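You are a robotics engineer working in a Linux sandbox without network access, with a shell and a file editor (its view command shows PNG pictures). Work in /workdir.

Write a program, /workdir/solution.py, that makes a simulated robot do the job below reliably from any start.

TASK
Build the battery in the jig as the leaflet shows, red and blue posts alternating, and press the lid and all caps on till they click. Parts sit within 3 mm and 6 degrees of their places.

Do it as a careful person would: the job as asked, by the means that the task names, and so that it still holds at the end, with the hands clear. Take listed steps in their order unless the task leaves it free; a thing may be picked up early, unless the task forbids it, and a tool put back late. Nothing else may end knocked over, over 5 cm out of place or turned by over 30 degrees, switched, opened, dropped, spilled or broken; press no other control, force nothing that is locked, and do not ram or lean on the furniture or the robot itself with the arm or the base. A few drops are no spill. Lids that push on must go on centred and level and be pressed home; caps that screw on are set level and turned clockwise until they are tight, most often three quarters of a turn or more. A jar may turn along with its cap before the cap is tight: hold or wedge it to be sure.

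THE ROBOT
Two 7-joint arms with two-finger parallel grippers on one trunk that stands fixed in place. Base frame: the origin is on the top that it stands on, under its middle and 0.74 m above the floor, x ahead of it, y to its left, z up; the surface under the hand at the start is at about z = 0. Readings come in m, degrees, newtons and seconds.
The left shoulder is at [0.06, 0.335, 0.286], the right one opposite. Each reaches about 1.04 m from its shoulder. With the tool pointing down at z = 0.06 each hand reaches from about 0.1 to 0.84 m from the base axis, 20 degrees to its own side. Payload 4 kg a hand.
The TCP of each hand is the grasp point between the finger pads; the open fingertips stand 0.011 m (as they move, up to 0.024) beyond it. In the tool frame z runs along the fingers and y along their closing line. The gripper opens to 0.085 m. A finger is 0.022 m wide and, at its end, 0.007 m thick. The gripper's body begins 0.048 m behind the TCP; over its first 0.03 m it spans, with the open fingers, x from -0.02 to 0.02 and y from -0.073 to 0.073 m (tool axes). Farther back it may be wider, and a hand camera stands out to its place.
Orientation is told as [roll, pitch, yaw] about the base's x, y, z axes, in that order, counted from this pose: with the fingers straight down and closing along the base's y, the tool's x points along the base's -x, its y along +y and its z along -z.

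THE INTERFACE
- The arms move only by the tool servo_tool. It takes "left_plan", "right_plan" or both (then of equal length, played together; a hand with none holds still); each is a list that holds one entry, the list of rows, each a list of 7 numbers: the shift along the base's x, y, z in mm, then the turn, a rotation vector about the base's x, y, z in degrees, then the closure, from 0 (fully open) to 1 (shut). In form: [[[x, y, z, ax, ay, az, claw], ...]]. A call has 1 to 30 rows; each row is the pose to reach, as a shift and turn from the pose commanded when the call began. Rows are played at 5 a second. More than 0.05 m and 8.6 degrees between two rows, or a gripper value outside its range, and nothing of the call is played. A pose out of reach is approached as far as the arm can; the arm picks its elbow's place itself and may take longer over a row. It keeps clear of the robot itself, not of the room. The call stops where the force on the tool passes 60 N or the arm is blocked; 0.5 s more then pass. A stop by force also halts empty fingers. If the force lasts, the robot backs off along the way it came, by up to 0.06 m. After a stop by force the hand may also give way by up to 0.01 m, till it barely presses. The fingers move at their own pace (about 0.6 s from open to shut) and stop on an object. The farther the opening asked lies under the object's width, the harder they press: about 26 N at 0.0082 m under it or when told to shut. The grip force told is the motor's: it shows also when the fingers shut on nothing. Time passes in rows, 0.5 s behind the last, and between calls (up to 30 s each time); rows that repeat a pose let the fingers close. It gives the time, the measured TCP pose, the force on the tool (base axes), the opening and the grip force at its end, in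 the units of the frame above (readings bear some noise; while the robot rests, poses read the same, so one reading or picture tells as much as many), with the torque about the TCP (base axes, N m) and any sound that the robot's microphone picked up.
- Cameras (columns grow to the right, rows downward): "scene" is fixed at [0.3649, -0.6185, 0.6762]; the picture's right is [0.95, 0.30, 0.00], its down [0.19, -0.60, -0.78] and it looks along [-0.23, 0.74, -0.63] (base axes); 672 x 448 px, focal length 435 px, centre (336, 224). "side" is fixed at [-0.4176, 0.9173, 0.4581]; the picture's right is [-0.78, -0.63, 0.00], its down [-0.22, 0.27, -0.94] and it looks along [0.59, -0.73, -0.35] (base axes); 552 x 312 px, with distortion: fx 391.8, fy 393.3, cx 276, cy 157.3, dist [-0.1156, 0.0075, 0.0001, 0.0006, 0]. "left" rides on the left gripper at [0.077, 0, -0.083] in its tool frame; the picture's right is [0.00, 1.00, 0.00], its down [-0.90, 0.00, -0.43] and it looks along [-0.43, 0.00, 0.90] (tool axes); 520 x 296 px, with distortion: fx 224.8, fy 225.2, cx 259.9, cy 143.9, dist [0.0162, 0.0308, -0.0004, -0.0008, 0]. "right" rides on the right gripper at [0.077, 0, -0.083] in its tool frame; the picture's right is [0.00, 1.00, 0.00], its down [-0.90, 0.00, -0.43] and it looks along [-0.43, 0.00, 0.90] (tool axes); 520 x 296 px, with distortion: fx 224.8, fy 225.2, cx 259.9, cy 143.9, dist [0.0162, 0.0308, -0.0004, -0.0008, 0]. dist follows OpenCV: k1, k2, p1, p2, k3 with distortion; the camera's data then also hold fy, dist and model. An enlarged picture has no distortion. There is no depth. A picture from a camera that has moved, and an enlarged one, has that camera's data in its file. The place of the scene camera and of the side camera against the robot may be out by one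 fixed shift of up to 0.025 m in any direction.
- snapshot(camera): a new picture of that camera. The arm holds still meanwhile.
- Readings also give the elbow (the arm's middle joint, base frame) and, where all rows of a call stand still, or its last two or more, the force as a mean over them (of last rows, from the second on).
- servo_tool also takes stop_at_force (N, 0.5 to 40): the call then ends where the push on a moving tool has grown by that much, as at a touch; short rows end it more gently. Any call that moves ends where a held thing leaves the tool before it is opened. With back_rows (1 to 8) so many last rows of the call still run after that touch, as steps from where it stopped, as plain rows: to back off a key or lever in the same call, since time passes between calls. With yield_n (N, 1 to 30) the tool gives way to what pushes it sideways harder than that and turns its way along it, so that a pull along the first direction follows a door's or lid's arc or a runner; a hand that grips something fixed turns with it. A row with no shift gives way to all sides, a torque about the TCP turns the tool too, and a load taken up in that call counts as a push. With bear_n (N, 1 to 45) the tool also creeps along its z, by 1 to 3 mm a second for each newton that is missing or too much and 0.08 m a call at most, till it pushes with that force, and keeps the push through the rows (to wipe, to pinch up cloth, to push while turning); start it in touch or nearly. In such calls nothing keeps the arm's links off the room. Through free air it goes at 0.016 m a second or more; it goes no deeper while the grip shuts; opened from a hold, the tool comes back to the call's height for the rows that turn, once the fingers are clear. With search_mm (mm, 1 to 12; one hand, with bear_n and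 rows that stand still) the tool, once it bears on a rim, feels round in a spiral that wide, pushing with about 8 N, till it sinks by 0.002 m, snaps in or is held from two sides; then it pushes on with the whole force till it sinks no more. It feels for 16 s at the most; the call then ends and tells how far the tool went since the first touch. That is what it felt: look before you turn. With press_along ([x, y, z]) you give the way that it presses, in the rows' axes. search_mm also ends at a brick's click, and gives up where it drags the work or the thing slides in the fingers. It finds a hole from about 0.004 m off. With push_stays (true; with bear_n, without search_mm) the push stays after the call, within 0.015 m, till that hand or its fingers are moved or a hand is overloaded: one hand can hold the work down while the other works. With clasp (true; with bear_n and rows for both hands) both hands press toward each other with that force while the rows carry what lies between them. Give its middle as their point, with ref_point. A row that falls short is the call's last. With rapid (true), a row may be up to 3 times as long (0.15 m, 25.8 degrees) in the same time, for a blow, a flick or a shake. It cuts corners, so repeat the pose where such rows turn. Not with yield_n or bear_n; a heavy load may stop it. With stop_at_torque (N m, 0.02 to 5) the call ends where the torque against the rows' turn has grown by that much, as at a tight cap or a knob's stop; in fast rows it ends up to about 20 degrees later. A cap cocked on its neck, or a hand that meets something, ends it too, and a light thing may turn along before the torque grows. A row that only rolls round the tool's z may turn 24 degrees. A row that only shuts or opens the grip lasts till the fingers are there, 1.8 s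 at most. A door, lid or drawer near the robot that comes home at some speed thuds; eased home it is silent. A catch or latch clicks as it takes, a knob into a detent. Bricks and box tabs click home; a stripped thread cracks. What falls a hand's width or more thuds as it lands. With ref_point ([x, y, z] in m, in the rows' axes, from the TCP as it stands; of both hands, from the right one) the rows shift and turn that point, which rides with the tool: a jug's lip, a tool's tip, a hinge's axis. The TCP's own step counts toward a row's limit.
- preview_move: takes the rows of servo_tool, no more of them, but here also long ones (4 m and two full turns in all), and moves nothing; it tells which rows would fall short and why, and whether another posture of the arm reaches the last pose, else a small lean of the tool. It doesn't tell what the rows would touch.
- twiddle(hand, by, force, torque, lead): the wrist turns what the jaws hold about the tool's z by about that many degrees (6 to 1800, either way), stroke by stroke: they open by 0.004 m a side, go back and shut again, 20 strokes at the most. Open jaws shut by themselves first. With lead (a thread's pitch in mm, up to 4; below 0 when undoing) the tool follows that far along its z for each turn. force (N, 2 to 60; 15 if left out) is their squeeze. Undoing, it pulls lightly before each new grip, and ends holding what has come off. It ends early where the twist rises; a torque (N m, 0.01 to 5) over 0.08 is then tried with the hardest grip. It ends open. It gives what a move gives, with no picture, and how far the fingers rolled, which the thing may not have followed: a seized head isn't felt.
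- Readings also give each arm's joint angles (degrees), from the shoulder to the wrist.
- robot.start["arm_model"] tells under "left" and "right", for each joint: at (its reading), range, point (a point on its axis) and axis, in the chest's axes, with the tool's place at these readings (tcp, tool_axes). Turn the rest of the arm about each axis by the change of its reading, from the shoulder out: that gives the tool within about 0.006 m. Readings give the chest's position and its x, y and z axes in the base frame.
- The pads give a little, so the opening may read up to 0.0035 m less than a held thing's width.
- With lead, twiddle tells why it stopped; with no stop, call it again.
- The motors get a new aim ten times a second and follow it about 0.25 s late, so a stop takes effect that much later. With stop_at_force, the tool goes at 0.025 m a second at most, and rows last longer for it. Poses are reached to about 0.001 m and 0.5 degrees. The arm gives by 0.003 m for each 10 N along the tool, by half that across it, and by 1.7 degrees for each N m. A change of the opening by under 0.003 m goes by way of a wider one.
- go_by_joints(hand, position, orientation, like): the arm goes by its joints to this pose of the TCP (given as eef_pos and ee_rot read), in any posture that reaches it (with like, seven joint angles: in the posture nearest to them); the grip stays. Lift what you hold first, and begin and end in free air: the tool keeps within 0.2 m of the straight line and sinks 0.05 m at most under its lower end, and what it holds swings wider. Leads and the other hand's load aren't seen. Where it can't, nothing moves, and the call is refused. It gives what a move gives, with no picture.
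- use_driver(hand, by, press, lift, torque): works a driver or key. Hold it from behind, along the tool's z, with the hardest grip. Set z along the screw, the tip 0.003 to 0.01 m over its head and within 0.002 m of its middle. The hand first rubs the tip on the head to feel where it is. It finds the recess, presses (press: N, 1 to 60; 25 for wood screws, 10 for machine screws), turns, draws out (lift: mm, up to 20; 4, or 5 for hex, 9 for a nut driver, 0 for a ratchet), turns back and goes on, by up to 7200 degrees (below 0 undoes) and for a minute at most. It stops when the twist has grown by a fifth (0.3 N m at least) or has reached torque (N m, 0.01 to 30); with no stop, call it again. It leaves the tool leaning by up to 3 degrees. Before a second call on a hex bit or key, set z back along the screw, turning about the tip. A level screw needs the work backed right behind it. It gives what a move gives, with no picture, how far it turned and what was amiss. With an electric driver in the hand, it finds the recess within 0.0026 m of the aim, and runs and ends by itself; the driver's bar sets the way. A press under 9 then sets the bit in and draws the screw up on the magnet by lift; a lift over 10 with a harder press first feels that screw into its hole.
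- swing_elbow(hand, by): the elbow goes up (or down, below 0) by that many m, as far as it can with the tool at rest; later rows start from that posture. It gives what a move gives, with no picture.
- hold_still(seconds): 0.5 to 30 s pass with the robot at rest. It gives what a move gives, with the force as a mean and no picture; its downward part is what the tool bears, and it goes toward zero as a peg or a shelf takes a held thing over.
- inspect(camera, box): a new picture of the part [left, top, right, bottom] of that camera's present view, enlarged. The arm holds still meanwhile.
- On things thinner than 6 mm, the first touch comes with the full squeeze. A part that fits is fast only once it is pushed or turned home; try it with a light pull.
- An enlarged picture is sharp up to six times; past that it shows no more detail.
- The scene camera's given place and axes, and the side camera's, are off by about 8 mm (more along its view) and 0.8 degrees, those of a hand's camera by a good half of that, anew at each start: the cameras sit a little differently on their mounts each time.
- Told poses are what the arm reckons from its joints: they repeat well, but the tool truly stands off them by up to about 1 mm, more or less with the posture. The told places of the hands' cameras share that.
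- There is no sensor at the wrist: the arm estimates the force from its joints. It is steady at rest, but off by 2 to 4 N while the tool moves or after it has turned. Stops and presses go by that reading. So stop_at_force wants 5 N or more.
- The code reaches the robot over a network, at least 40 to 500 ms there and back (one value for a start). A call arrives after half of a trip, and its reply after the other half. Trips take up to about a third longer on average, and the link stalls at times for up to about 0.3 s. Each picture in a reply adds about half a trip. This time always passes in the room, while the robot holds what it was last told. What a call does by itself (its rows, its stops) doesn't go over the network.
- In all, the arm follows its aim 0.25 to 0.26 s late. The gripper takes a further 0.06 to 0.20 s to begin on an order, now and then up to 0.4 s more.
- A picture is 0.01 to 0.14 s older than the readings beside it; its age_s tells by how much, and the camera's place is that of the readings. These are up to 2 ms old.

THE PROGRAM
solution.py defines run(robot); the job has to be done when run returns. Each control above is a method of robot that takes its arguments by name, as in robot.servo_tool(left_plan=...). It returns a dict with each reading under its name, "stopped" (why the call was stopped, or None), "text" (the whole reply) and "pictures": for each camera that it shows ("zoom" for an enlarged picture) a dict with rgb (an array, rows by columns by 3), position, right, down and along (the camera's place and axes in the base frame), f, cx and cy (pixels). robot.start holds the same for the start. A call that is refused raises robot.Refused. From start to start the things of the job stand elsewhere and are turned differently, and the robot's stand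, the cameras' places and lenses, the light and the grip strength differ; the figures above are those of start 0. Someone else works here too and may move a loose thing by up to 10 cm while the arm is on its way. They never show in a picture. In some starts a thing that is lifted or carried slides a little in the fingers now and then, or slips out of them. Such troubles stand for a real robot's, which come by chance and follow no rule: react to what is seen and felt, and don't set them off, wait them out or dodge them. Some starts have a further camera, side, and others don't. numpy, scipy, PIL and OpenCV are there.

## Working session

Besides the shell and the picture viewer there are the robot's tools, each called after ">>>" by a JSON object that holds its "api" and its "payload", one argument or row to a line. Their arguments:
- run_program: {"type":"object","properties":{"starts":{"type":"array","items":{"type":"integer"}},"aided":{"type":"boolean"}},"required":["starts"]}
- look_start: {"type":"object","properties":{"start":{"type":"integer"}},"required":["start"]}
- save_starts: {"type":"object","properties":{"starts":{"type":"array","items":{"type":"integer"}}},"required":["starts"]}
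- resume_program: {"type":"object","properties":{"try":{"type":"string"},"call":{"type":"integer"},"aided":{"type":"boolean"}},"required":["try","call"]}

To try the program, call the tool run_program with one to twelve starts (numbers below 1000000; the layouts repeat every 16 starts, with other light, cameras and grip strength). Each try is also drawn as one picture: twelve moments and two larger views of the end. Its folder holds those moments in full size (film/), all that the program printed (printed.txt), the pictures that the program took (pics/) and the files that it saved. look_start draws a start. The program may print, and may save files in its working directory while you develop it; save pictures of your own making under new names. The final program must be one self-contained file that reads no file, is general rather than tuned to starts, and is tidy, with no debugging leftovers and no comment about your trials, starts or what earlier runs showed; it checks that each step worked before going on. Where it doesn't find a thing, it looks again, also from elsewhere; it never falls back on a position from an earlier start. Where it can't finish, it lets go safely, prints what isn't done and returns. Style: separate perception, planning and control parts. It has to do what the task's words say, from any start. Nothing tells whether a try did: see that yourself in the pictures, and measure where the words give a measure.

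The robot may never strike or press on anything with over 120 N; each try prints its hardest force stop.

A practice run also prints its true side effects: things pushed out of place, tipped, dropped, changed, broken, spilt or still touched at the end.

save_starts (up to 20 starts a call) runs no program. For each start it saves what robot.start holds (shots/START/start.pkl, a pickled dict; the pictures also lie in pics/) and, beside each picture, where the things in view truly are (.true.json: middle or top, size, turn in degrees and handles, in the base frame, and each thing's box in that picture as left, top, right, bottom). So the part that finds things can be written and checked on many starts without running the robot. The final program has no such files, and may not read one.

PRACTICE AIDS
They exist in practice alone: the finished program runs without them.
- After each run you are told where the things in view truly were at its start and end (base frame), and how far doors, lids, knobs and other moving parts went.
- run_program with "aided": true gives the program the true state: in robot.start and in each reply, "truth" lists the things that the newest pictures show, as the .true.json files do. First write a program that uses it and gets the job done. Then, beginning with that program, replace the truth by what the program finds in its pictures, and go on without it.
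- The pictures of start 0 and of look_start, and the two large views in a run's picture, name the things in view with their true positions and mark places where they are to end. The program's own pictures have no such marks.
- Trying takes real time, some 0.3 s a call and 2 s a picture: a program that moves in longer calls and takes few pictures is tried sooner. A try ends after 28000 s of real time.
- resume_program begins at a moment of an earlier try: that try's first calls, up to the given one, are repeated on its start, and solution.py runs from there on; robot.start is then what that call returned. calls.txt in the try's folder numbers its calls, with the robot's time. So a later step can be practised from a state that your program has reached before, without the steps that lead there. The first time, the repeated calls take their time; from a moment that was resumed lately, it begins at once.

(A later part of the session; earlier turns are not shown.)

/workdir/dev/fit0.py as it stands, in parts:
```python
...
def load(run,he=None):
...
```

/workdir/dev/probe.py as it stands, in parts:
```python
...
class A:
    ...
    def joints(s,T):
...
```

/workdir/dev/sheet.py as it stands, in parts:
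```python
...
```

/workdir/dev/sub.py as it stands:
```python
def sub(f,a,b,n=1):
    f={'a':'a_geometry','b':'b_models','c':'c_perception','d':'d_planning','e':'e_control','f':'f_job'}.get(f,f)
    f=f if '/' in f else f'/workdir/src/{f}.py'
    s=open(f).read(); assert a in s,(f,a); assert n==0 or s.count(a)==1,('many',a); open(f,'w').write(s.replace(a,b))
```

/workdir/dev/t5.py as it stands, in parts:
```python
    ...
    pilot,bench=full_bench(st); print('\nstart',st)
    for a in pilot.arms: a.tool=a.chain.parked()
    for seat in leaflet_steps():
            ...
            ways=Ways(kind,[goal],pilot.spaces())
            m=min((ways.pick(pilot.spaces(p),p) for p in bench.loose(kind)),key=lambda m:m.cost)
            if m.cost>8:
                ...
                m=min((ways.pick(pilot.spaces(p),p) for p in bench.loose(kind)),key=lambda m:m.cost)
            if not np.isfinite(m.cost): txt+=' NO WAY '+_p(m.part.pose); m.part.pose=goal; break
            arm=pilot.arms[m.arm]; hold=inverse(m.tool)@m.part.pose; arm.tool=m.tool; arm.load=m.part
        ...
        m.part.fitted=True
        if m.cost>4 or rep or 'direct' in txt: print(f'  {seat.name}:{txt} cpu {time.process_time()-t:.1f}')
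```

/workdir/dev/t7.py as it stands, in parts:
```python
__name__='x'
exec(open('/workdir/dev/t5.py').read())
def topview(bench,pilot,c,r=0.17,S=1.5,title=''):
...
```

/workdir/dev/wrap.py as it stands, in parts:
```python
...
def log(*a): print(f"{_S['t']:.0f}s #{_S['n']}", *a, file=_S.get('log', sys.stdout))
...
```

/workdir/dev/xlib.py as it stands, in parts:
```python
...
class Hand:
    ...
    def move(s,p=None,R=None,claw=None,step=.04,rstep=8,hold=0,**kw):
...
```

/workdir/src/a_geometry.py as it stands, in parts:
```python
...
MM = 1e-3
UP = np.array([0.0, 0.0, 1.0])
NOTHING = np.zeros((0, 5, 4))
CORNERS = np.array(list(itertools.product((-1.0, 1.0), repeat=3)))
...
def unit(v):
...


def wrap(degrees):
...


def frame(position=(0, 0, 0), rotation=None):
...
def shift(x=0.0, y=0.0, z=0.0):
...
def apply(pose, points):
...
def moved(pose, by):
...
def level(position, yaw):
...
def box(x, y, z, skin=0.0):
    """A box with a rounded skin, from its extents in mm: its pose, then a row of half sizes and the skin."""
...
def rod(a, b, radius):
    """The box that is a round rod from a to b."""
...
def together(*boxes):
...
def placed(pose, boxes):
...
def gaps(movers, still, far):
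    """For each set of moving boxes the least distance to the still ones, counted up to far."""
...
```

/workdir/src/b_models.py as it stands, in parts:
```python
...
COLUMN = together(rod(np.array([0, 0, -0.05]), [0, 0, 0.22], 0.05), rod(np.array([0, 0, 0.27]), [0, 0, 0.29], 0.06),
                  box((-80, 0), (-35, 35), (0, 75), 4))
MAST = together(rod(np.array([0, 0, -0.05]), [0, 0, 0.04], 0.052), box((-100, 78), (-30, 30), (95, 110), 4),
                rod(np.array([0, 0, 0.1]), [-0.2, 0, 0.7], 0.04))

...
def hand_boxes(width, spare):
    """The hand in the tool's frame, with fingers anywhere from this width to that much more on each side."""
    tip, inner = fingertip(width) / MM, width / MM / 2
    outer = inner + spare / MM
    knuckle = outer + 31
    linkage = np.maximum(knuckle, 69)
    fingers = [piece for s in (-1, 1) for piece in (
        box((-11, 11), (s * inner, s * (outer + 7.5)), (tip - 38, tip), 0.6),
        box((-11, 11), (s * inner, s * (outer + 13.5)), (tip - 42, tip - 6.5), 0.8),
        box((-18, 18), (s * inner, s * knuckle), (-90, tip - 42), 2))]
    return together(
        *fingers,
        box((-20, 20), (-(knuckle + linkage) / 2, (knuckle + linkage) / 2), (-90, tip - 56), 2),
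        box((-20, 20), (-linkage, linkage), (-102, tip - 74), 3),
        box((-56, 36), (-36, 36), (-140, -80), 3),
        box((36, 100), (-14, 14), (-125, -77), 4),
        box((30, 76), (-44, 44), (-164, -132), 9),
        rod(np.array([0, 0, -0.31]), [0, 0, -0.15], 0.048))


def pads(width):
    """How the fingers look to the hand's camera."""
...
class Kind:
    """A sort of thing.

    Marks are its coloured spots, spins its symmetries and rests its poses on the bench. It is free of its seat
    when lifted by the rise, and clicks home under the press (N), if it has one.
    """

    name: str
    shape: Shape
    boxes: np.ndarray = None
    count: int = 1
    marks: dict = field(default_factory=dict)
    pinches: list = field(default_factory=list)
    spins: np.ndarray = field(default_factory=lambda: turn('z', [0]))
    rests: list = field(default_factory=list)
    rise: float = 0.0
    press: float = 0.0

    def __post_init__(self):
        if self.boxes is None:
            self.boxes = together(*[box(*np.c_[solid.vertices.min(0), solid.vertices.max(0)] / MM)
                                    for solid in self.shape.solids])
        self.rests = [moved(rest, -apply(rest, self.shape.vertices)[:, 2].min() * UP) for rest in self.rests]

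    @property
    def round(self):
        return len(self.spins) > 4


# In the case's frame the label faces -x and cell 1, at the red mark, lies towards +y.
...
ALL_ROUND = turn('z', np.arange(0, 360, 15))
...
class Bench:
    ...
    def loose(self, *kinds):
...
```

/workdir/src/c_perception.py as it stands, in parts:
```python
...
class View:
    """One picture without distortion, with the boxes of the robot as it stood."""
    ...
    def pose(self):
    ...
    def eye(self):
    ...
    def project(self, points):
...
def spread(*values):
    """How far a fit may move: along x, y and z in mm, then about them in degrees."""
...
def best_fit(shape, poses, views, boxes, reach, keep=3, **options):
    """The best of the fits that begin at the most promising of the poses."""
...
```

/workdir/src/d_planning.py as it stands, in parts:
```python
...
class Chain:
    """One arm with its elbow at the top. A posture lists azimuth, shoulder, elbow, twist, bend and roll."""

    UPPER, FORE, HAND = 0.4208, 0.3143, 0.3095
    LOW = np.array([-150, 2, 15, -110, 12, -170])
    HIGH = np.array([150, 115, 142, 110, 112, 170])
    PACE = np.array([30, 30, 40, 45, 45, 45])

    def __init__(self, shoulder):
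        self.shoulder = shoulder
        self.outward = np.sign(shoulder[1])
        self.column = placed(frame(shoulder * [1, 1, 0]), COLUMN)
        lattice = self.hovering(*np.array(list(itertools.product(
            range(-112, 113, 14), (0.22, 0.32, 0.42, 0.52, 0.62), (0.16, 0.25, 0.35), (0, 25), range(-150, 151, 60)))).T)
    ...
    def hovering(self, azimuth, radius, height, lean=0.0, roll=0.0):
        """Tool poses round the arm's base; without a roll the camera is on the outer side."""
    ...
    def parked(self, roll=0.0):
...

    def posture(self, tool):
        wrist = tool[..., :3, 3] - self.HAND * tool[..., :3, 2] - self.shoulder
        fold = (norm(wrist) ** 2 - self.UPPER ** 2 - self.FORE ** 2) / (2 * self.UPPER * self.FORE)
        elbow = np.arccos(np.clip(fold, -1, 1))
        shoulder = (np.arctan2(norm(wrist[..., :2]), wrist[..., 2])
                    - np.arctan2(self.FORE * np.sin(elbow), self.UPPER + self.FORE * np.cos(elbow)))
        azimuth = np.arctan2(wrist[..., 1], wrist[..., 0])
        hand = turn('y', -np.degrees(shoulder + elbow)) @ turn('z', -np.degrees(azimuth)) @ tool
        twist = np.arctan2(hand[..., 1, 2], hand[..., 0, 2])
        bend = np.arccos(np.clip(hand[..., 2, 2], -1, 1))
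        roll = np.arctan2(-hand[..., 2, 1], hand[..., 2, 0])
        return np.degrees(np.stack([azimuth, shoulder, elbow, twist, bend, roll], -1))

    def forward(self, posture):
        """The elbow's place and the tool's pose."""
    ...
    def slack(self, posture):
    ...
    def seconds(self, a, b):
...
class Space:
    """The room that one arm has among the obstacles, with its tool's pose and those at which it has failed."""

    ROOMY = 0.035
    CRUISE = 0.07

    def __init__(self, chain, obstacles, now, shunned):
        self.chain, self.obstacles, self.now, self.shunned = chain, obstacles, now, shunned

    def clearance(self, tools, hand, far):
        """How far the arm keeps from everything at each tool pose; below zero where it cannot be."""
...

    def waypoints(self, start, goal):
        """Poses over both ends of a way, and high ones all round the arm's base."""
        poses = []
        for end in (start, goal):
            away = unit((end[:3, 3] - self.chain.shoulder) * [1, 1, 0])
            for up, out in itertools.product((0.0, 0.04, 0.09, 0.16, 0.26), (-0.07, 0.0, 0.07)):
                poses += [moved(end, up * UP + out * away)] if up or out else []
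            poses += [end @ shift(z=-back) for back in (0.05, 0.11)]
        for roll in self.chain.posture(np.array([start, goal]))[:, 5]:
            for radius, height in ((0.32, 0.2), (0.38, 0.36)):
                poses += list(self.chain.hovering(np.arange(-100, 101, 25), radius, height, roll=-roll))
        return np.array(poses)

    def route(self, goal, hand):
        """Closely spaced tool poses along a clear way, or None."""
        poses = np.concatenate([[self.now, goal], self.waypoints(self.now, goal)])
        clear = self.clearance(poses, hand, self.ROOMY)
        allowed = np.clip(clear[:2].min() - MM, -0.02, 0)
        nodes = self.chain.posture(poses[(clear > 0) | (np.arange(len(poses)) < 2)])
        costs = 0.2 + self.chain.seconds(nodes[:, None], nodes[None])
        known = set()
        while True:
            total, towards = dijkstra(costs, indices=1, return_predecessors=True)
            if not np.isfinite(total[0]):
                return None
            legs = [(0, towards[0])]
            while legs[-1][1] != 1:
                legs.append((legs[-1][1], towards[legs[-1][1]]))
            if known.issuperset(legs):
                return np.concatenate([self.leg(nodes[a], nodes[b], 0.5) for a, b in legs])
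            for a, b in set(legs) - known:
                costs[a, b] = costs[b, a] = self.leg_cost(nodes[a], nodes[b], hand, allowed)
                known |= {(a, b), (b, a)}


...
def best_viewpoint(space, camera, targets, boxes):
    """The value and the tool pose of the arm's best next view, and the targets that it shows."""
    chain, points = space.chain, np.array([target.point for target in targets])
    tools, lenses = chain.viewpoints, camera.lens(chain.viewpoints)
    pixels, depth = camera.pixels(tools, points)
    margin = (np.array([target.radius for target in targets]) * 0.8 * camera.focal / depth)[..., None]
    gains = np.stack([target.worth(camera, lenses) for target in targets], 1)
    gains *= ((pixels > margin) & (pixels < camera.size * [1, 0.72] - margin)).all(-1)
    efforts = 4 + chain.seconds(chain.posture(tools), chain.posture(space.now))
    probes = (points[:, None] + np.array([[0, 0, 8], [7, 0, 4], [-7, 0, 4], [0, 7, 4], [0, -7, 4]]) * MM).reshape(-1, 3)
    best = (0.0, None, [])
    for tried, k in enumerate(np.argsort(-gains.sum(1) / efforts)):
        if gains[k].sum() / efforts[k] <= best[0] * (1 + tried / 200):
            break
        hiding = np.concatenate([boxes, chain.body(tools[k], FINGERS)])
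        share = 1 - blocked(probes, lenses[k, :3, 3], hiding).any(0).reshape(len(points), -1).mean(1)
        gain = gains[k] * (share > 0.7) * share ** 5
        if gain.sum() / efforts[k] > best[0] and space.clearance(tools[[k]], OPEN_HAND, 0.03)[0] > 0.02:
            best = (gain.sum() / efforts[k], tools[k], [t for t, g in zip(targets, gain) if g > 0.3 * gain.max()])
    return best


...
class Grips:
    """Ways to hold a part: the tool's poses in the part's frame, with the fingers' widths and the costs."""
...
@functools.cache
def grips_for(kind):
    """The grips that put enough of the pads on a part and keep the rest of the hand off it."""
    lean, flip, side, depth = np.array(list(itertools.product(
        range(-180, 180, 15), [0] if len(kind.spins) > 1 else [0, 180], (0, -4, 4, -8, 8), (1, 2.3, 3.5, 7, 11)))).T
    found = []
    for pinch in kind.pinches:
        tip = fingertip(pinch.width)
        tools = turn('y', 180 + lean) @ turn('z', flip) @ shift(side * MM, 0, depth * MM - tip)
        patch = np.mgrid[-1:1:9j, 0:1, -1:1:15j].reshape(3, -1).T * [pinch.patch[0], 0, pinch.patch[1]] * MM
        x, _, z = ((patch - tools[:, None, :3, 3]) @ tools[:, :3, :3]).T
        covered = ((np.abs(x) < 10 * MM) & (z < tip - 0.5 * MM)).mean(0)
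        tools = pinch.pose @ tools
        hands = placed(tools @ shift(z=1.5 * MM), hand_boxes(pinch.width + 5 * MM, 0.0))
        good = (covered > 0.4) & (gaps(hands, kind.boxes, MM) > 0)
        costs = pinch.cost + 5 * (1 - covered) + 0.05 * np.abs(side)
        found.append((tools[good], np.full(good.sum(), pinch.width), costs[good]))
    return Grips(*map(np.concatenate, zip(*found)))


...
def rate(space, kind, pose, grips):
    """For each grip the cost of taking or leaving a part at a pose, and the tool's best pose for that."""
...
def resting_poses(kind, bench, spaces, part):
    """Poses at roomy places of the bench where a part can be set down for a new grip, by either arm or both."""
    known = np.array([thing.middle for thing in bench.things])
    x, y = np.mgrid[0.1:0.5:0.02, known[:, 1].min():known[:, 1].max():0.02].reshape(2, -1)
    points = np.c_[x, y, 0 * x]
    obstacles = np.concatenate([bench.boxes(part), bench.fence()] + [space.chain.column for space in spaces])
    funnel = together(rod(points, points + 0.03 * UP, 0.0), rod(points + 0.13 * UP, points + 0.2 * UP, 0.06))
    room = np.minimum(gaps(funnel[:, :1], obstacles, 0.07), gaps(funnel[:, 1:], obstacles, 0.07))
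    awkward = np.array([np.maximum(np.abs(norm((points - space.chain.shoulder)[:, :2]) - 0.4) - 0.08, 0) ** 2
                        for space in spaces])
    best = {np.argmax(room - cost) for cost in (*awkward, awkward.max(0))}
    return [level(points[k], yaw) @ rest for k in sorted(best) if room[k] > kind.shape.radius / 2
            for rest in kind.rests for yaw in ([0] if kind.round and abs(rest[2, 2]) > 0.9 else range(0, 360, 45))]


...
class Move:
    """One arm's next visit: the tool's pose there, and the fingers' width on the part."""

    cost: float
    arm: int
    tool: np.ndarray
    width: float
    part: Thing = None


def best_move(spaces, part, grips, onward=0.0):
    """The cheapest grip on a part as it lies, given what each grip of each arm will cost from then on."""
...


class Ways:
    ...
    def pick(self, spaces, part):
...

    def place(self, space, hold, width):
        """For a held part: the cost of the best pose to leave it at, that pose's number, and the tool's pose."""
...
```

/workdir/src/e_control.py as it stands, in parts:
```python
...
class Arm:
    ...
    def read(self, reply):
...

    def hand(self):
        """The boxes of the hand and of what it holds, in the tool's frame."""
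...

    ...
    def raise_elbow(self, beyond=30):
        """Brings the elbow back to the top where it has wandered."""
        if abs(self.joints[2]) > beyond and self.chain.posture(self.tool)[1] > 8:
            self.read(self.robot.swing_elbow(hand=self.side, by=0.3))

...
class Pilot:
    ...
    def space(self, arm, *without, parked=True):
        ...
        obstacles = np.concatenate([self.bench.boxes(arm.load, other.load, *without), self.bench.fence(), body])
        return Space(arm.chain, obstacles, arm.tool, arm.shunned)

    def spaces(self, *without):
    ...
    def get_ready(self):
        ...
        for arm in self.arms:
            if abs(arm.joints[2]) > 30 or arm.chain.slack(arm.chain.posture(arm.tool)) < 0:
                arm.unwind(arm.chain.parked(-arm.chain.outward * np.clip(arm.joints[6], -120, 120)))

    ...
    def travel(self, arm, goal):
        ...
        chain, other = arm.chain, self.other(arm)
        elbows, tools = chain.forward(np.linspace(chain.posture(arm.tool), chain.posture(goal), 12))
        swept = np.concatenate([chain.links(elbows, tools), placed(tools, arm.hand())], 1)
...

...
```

```bash
cd /workdir && cat > dev/t6.py <<'EOF'
exec(open('/workdir/dev/off.py').read())
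out=pickle.load(open('runs/017_start0/self.pkl','rb'))
class C: mount=np.zeros(6); gain=np.ones(3)
ims=[]; off=None
vs=[View(p,C,np.eye(4),NOTHING) for p,T,w in out]
f=best_fit(pads(out[0][2]),[moved(out[0][1],np.array(d)*MM) for d in itertools.product((-16,-8,0,8,16),(0,),(-16,-8,0,8,16))],[vs[0]],NOTHING,5*MM,freedom=spread(20,.1,20,.01,.01,.01)); off=f.pose[:3,3]-out[0][1][:3,3]; print(off,f.support)
for i,((p,T,w),v) in enumerate(zip(out,vs)):
    im=(255*(v.rgb[...,::-1]/255)**.6).astype(np.uint8).copy()
    B=placed(moved(T,off),hand_boxes(w,0.)) if i<5 else placed(frame(off),MAST)
    for b in B:
        P=apply(b[:4],CORNERS*b[4,:3]); P=np.concatenate([P+b[4,3]*(v.pose[:3,:3]@d) for d in ALL_ROUND[:,:3,0]])
        cv2.polylines(im,[cv2.convexHull(np.rint(v.project(P)).astype(np.int32))],True,(0,255,255),1,cv2.LINE_AA)
    ims.append(im)
print(im.shape)
cv2.imwrite('dev/a.png',np.vstack([np.hstack(ims[i:i+2]) for i in (0,2,4)]))
EOF
python3 dev/t6.py
```

```text
[-0.0066 -0.      0.0154] 0.5980392156862745
(448, 672, 3)
```

View /workdir/dev/a.png

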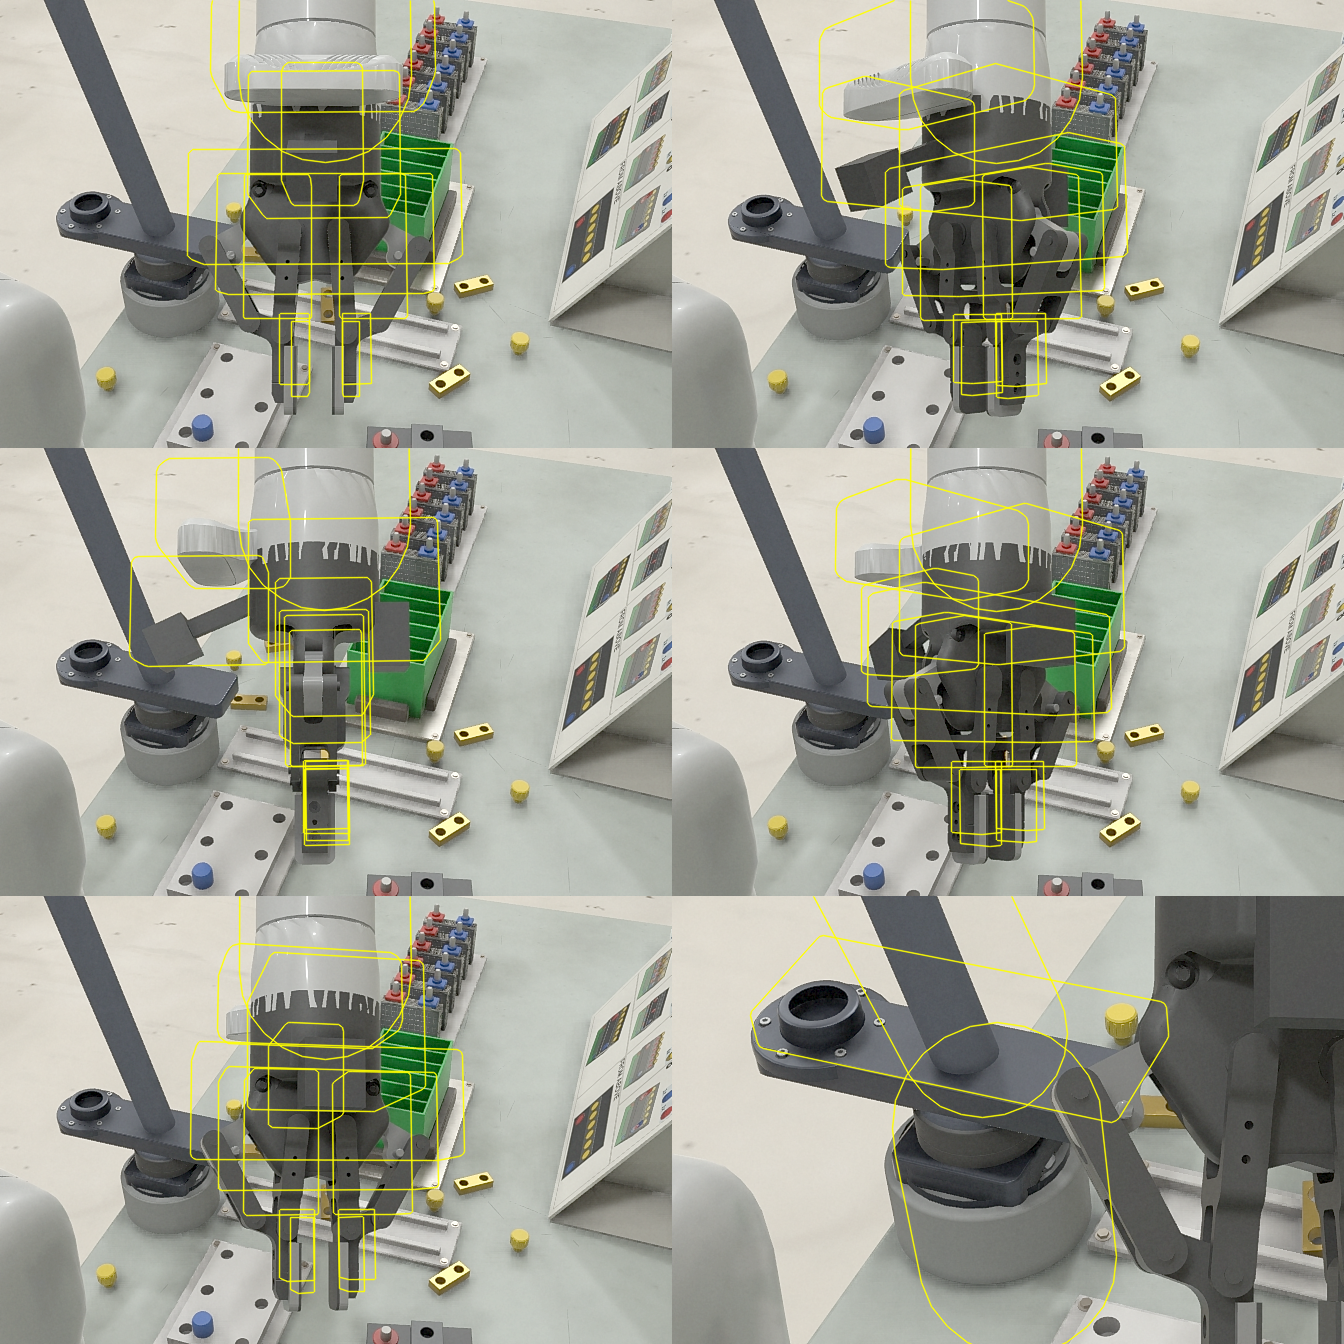

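```bash
cd /workdir && python3 - <<'EOF'
exec(open('dev/sub.py').read())
sub('b',"""MAST = together(rod(np.array([0, 0, -0.05]), [0, 0, 0.04], 0.052), box((-100, 78), (-30, 30), (95, 110), 4),
                rod(np.array([0, 0, 0.1]), [-0.2, 0, 0.7], 0.04))""",
"""MAST = together(rod(np.array([0, 0, -0.05]), [0, 0, 0.022], 0.051), box((-31, 31), (-31, 31), (0, 95), 5),
                box((-100, 77), (-28, 28), (96, 109), 4), rod(np.array([0, 0, 0.1]), [-0.2, 0, 0.7], 0.026))""")
sub('b',"""        box((-56, 36), (-36, 36), (-140, -80), 3),
        box((36, 100), (-14, 14), (-125, -77), 4),
        box((30, 76), (-44, 44), (-164, -132), 9),
        rod(np.array([0, 0, -0.31]), [0, 0, -0.15], 0.048))""","""        box((-55, -35), (-17, 17), (-124, -82), 3),
        box((36, 100), (-14, 14), (-122, -79), 4),
        box((36, 73), (-42, 42), (-160, -138), 8),
        rod(np.array([0, 0, -0.25]), [0, 0, -0.118], 0.04),
        rod(np.array([0, 0, -0.31]), [0, 0, -0.26], 0.048))""")
sub('d',"""    LOW = np.array([-150, 2, 15, -110, 12, -170])
    HIGH = np.array([150, 115, 142, 110, 112, 170])""","""    LOW = np.array([-165, 2, 15, -120, 12, -184])
    HIGH = np.array([165, 115, 142, 120, 112, 184])""")
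sub('d',"with its tool's pose and those at which it has failed.","with its posture and the poses at which it has failed.")
s=open('src/d_planning.py').read()
a=s.index("    def waypoints(self"); b=s.index("        costs = 0.2 + self.chain.seconds(nodes")
s=s[:a]+'''    def waypoints(self, posture):
        """Postures over one end of a way, and high ones all round the arm's base."""
        chain, end = self.chain, self.chain.forward(posture)[1]
        away = unit((end[:3, 3] - chain.shoulder) * [1, 1, 0])
        poses = [moved(end, up * UP + out * away)
                 for up in (0.0, 0.04, 0.09, 0.16, 0.26) for out in (-0.07, 0.0, 0.07) if up or out]
        poses += [end @ shift(z=-back) for back in (0.05, 0.11, 0.17)]
        for radius, height in ((0.32, 0.2), (0.38, 0.36)):
            poses += list(chain.hovering(np.arange(-100, 101, 25), radius, height, roll=-posture[5]))
        postures = chain.posture(np.array(poses), posture[5])
        return postures[chain.slack(postures) > min(chain.slack(posture), 0) - 3]

    def route(self, goal, hand):
        """Closely spaced tool poses along a clear way, or None."""
        ends = [self.now, self.chain.posture(goal)]
        nodes = np.concatenate([ends, *map(self.waypoints, ends)])
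        clear = self.clearance(self.chain.forward(nodes)[1], hand, self.ROOMY)
        allowed = np.clip(clear[:2].min() - MM, -0.02, 0)
        nodes = nodes[(clear > 0) | (np.arange(len(nodes)) < 2)]
'''+s[b:]
open('src/d_planning.py','w').write(s)
sub('d',"    def posture(self, tool):\n","    def posture(self, tool, near_roll=0.0):\n")
sub('d',"        roll = np.arctan2(-hand[..., 2, 1], hand[..., 2, 0])\n","        roll = np.radians(near_roll + wrap(np.degrees(np.arctan2(-hand[..., 2, 1], hand[..., 2, 0])) - near_roll))\n")
sub('d',"chain.posture(space.now)","space.now",0)
sub('e',"arm.tool, arm.shunned)","arm.posture, arm.shunned)")
sub('e',"""    def hand(self):""","""    @property
    def posture(self):
        return self.chain.posture(self.tool, self.chain.outward * self.joints[6] / 2)

    def hand(self):""")
sub('e',"self.chain.posture(self.tool)[1]","self.posture[1]")
sub('e',"arm.chain.posture(arm.tool)","arm.posture",0)
sub('e',"np.linspace(chain.posture(arm.tool), ","np.linspace(arm.posture, ")
sub('f',"arm.chain.posture(arm.tool)","arm.posture",0)

sub('d','''def grips_for(kind):
    """The grips that put enough of the pads on a part and keep the rest of the hand off it."""
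    lean, flip, side, depth = np.array(list(itertools.product(
        range(-180, 180, 15), [0] if len(kind.spins) > 1 else [0, 180], (0, -4, 4, -8, 8), (1, 2.3, 3.5, 7, 11)))).T''',
'''def grips_for(kind, step=15):
    """The grips that put enough of the pads on a part and keep the rest of the hand off it."""
    lean, flip, side, depth = np.array(list(itertools.product(
        range(-180, 180, step), [0] if len(kind.spins) > 1 else [0, 180], (0, -4, 4, -8, 8), (-1, 1, 3.5, 8)))).T''')
sub('d',"""        good = (covered > 0.4) & (gaps(hands, kind.boxes, MM) > 0)
        costs = pinch.cost + 5 * (1 - covered) + 0.05 * np.abs(side)""","""        good = (covered > 0.3) & (gaps(hands, kind.boxes, MM) > 0)
        costs = pinch.cost - 4 * np.log(covered + 1e-9) + 0.05 * np.abs(side)""")
sub('d',"    return [level(points[k], yaw) @ rest for k","    return [level(points[k] + 4 * MM * UP, yaw) @ rest for k")
s=open('src/d_planning.py').read()
a=s.index("def best_move("); b=s.index("    def place(self, space")
s=s[:a]+'''def best_move(spaces, part, grips, onward=lambda space, grips: 0.0):
    """The cheapest grip on a part as it lies, given what the grips of an arm will cost from then on."""
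    moves = [Move(np.inf)]
    for arm, space in enumerate(spaces):
        costs, tools = rate(space, part.kind, part.pose, grips)
        able = np.isfinite(costs)
        if able.any():
            costs, widths = (costs + grips.costs)[able], grips.widths[able]
            costs += onward(space, Grips(grips.poses[able], widths))
            moves.append(Move(costs.min(), arm, tools[able][costs.argmin()], widths[costs.argmin()], part))
    return min(moves, key=lambda move: move.cost)


class Ways:
    """The cheapest ways to bring parts of a kind to the first of some poses, if need be by way of the others."""

    NEW_GRIP = 3.0

    def __init__(self, kind, poses, spaces):
        self.kind, self.poses, self.remaining = kind, poses, np.zeros(1)
        if len(poses) > 1:
            grips = grips_for(kind)
            tables = np.array([[rate(space, kind, pose, grips)[0] for space in spaces] for pose in poses])
            carries = np.array([(table + tables + grips.costs).min((1, 2)) for table in tables])
            self.remaining = dijkstra(carries + self.NEW_GRIP, indices=0)

    def onward(self, space, grips):
        return np.min([rate(space, self.kind, pose, grips)[0] + remaining
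                       for pose, remaining in zip(self.poses, self.remaining) if np.isfinite(remaining)], axis=0)

'''+s[b:]
s=s.replace("""    cost: float
    arm: int
    tool: np.ndarray
    width: float
""","""    cost: float
    arm: int = None
    tool: np.ndarray = None
    width: float = None
""")
open('src/d_planning.py','w').write(s)
s=open('dev/t5.py').read()
s=s.replace("ways.pick(pilot.spaces(p),p)","best_move(pilot.spaces(p),p,grips_for(kind),ways.onward)")
s=s.replace("            if not np.isfinite(m.cost): txt+=","""            if m.cost>16:
                txt+=f' (coarse {m.cost:.1f})'; m=min((best_move(pilot.spaces(p),p,grips_for(kind,5),ways.onward) for p in bench.loose(kind)),key=lambda m:m.cost)
            if not np.isfinite(m.cost): m.part=bench.loose(kind)[0]; txt+=""").replace("if m.cost>4 or rep or 'direct' in txt","if 'direct' in txt").replace("a.tool=a.chain.parked()","a.tool=a.chain.parked(); a.joints=np.zeros(7)")
open('dev/t5.py','w').write(s)
EOF
export OMP_NUM_THREADS=1; (time python3 dev/t5.py 1 2 3 5 > /tmp/a.txt 2>&1 &  python3 dev/t5.py 7 9 10 14 > /tmp/b.txt 2>&1; wait); cat /tmp/a.txt /tmp/b.txt
```

```text
plate group 1488; lid 70; cell link 2112; vent cap 410; red terminal cap 414; blue terminal cap 414; 
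start 1
  plate group in cell 6: (direct inf) 8.1 r tilt0 w20 15>15 via [300. 186.] 1.3 r tilt0 w53 0>0 cpu 5.4
  cell link 2-3: (direct 12.7) 10.3 l tilt180 w41 15>15 via [300. 186.] 1.1 r tilt180 w16 0>0 cpu 6.6
  cell link 4-5: (direct inf) 11.2 l tilt0 w41 15>15 via [300. 186.] 1.1 r tilt0 w16 0>0 cpu 6.3
  vent cap of cell 6: (direct inf) 14.3 l tilt153 w18 18>45 via [300. 206.] 6.6 r tilt90 w18 15>75 cpu 3.6

start 2
  plate group in cell 1: (direct 10.8) 6.5 l tilt0 w53 15>15 via [340.  75.] 1.7 r tilt0 w53 0>0 cpu 9.3
  plate group in cell 3: (direct 14.4) 5.8 l tilt0 w53 15>15 via [340.  75.] 1.1 r tilt0 w53 0>0 cpu 8.3
  plate group in cell 5: (direct 14.4) 6.9 l tilt0 w53 30>30 via [340.  75.] 1.1 r tilt0 w53 0>0 cpu 7.1
  plate group in cell 6: (direct 14.4) 7.9 r tilt0 w20 15>15 via [340.  75.] 1.2 r tilt0 w53 0>0 cpu 7.3
  cell link 5-6: (direct inf) 11.9 l tilt0 w41 30>30 via [320. 355.] 1.5 r tilt0 w16 15>15 cpu 11.0
  cell link 2-3: (direct inf) 12.4 r tilt0 w41 15>15 via [320. 355.] 1.7 r tilt0 w16 15>15 cpu 9.7
  cell link 4-5: (direct inf) 12.8 l tilt180 w41 15>15 via [340.  75.] 1.2 r tilt180 w16 0>0 cpu 11.2
  vent cap of cell 6: (direct inf) (coarse 17.5) 16.8 l tilt180 w18 55>35 via [ 260. -145.] 6.4 l tilt90 w18 15>75 cpu 10.9

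start 3
  plate group in cell 6: (direct inf) 8.4 r tilt0 w20 15>15 via [300. 197.] 1.7 r tilt0 w53 15>15 cpu 5.0
  cell link 5-6: (direct 11.6) 11.0 l tilt0 w41 0>0 via [300.  77.] 1.5 l tilt0 w16 0>0 cpu 9.5
  cell link 2-3: (direct inf) 10.4 l tilt0 w41 0>0 via [300.  77.] 1.3 r tilt0 w16 0>0 cpu 8.4
  cell link 4-5: (direct inf) 11.0 r tilt0 w41 0>0 via [300.  77.] 1.5 l tilt0 w16 0>0 cpu 6.9
  vent cap of cell 6: (direct inf) (coarse 18.2) 17.2 r tilt180 w18 65>25 via [300.  77.] (direct 8.3) 8.3 r tilt90 w18 15>75 cpu 11.0

start 5
  plate group in cell 6: (direct inf) 8.5 r tilt0 w20 15>15 via [300.  73.] 1.7 l tilt0 w53 0>0 cpu 6.3
  vent cap of cell 6: (direct inf) (coarse inf) NO WAY [72.2 -19.3 11.0 yaw 87.01 tilt 0.0] cpu 4.4
  red terminal cap: (direct inf) (coarse inf) 5.2 l tilt0 w19 20>20 cpu 3.5
  blue terminal cap: (direct inf) 12.9 l tilt90 w19 21>15 via [300.  99.] 6.8 r tilt90 w19 30>60 cpu 2.8
plate group 1488; lid 70; cell link 2112; vent cap 410; red terminal cap 414; blue terminal cap 414; 
start 7
  cell link 4-5: (direct 8.4) 8.4 r tilt180 w16 30>30 cpu 7.6
  vent cap of cell 6: (direct 9.2) 9.2 r tilt101 w18 26>75 cpu 3.9

start 9
  plate group in cell 6: (direct inf) 8.4 r tilt0 w20 15>15 via [300. 149.] 1.6 r tilt0 w53 15>15 cpu 5.4
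  cell link 2-3: (direct inf) 10.2 l tilt23 w41 7>30 via [300.  89.] 1.3 r tilt0 w16 0>0 cpu 6.1
  cell link 4-5: (direct inf) (coarse 24.8) 23.3 l tilt90 w41 5>5 via [300.  89.] (direct inf) 13.3 l tilt90 w41 30>60 via [300. 169.] 1.5 r tilt0 w16 15>15 cpu 17.0

start 10
none

start 14
  plate group in cell 6: (direct inf) 8.7 r tilt0 w20 15>15 via [280.  77.] 1.7 l tilt0 w53 0>0 cpu 5.5
  cell link 4-5: (direct inf) (coarse inf) 11.5 l tilt173 w41 2>5 via [280.  69.] 1.4 r tilt180 w16 15>15 cpu 10.3
  vent cap of cell 6: (direct inf) 12.4 l tilt90 w18 15>15 via [280.  89.] 7.0 r tilt90 w18 15>75 cpu 4.6
real	3m23.125s
user	3m20.630s
sys	0m1.831s
```

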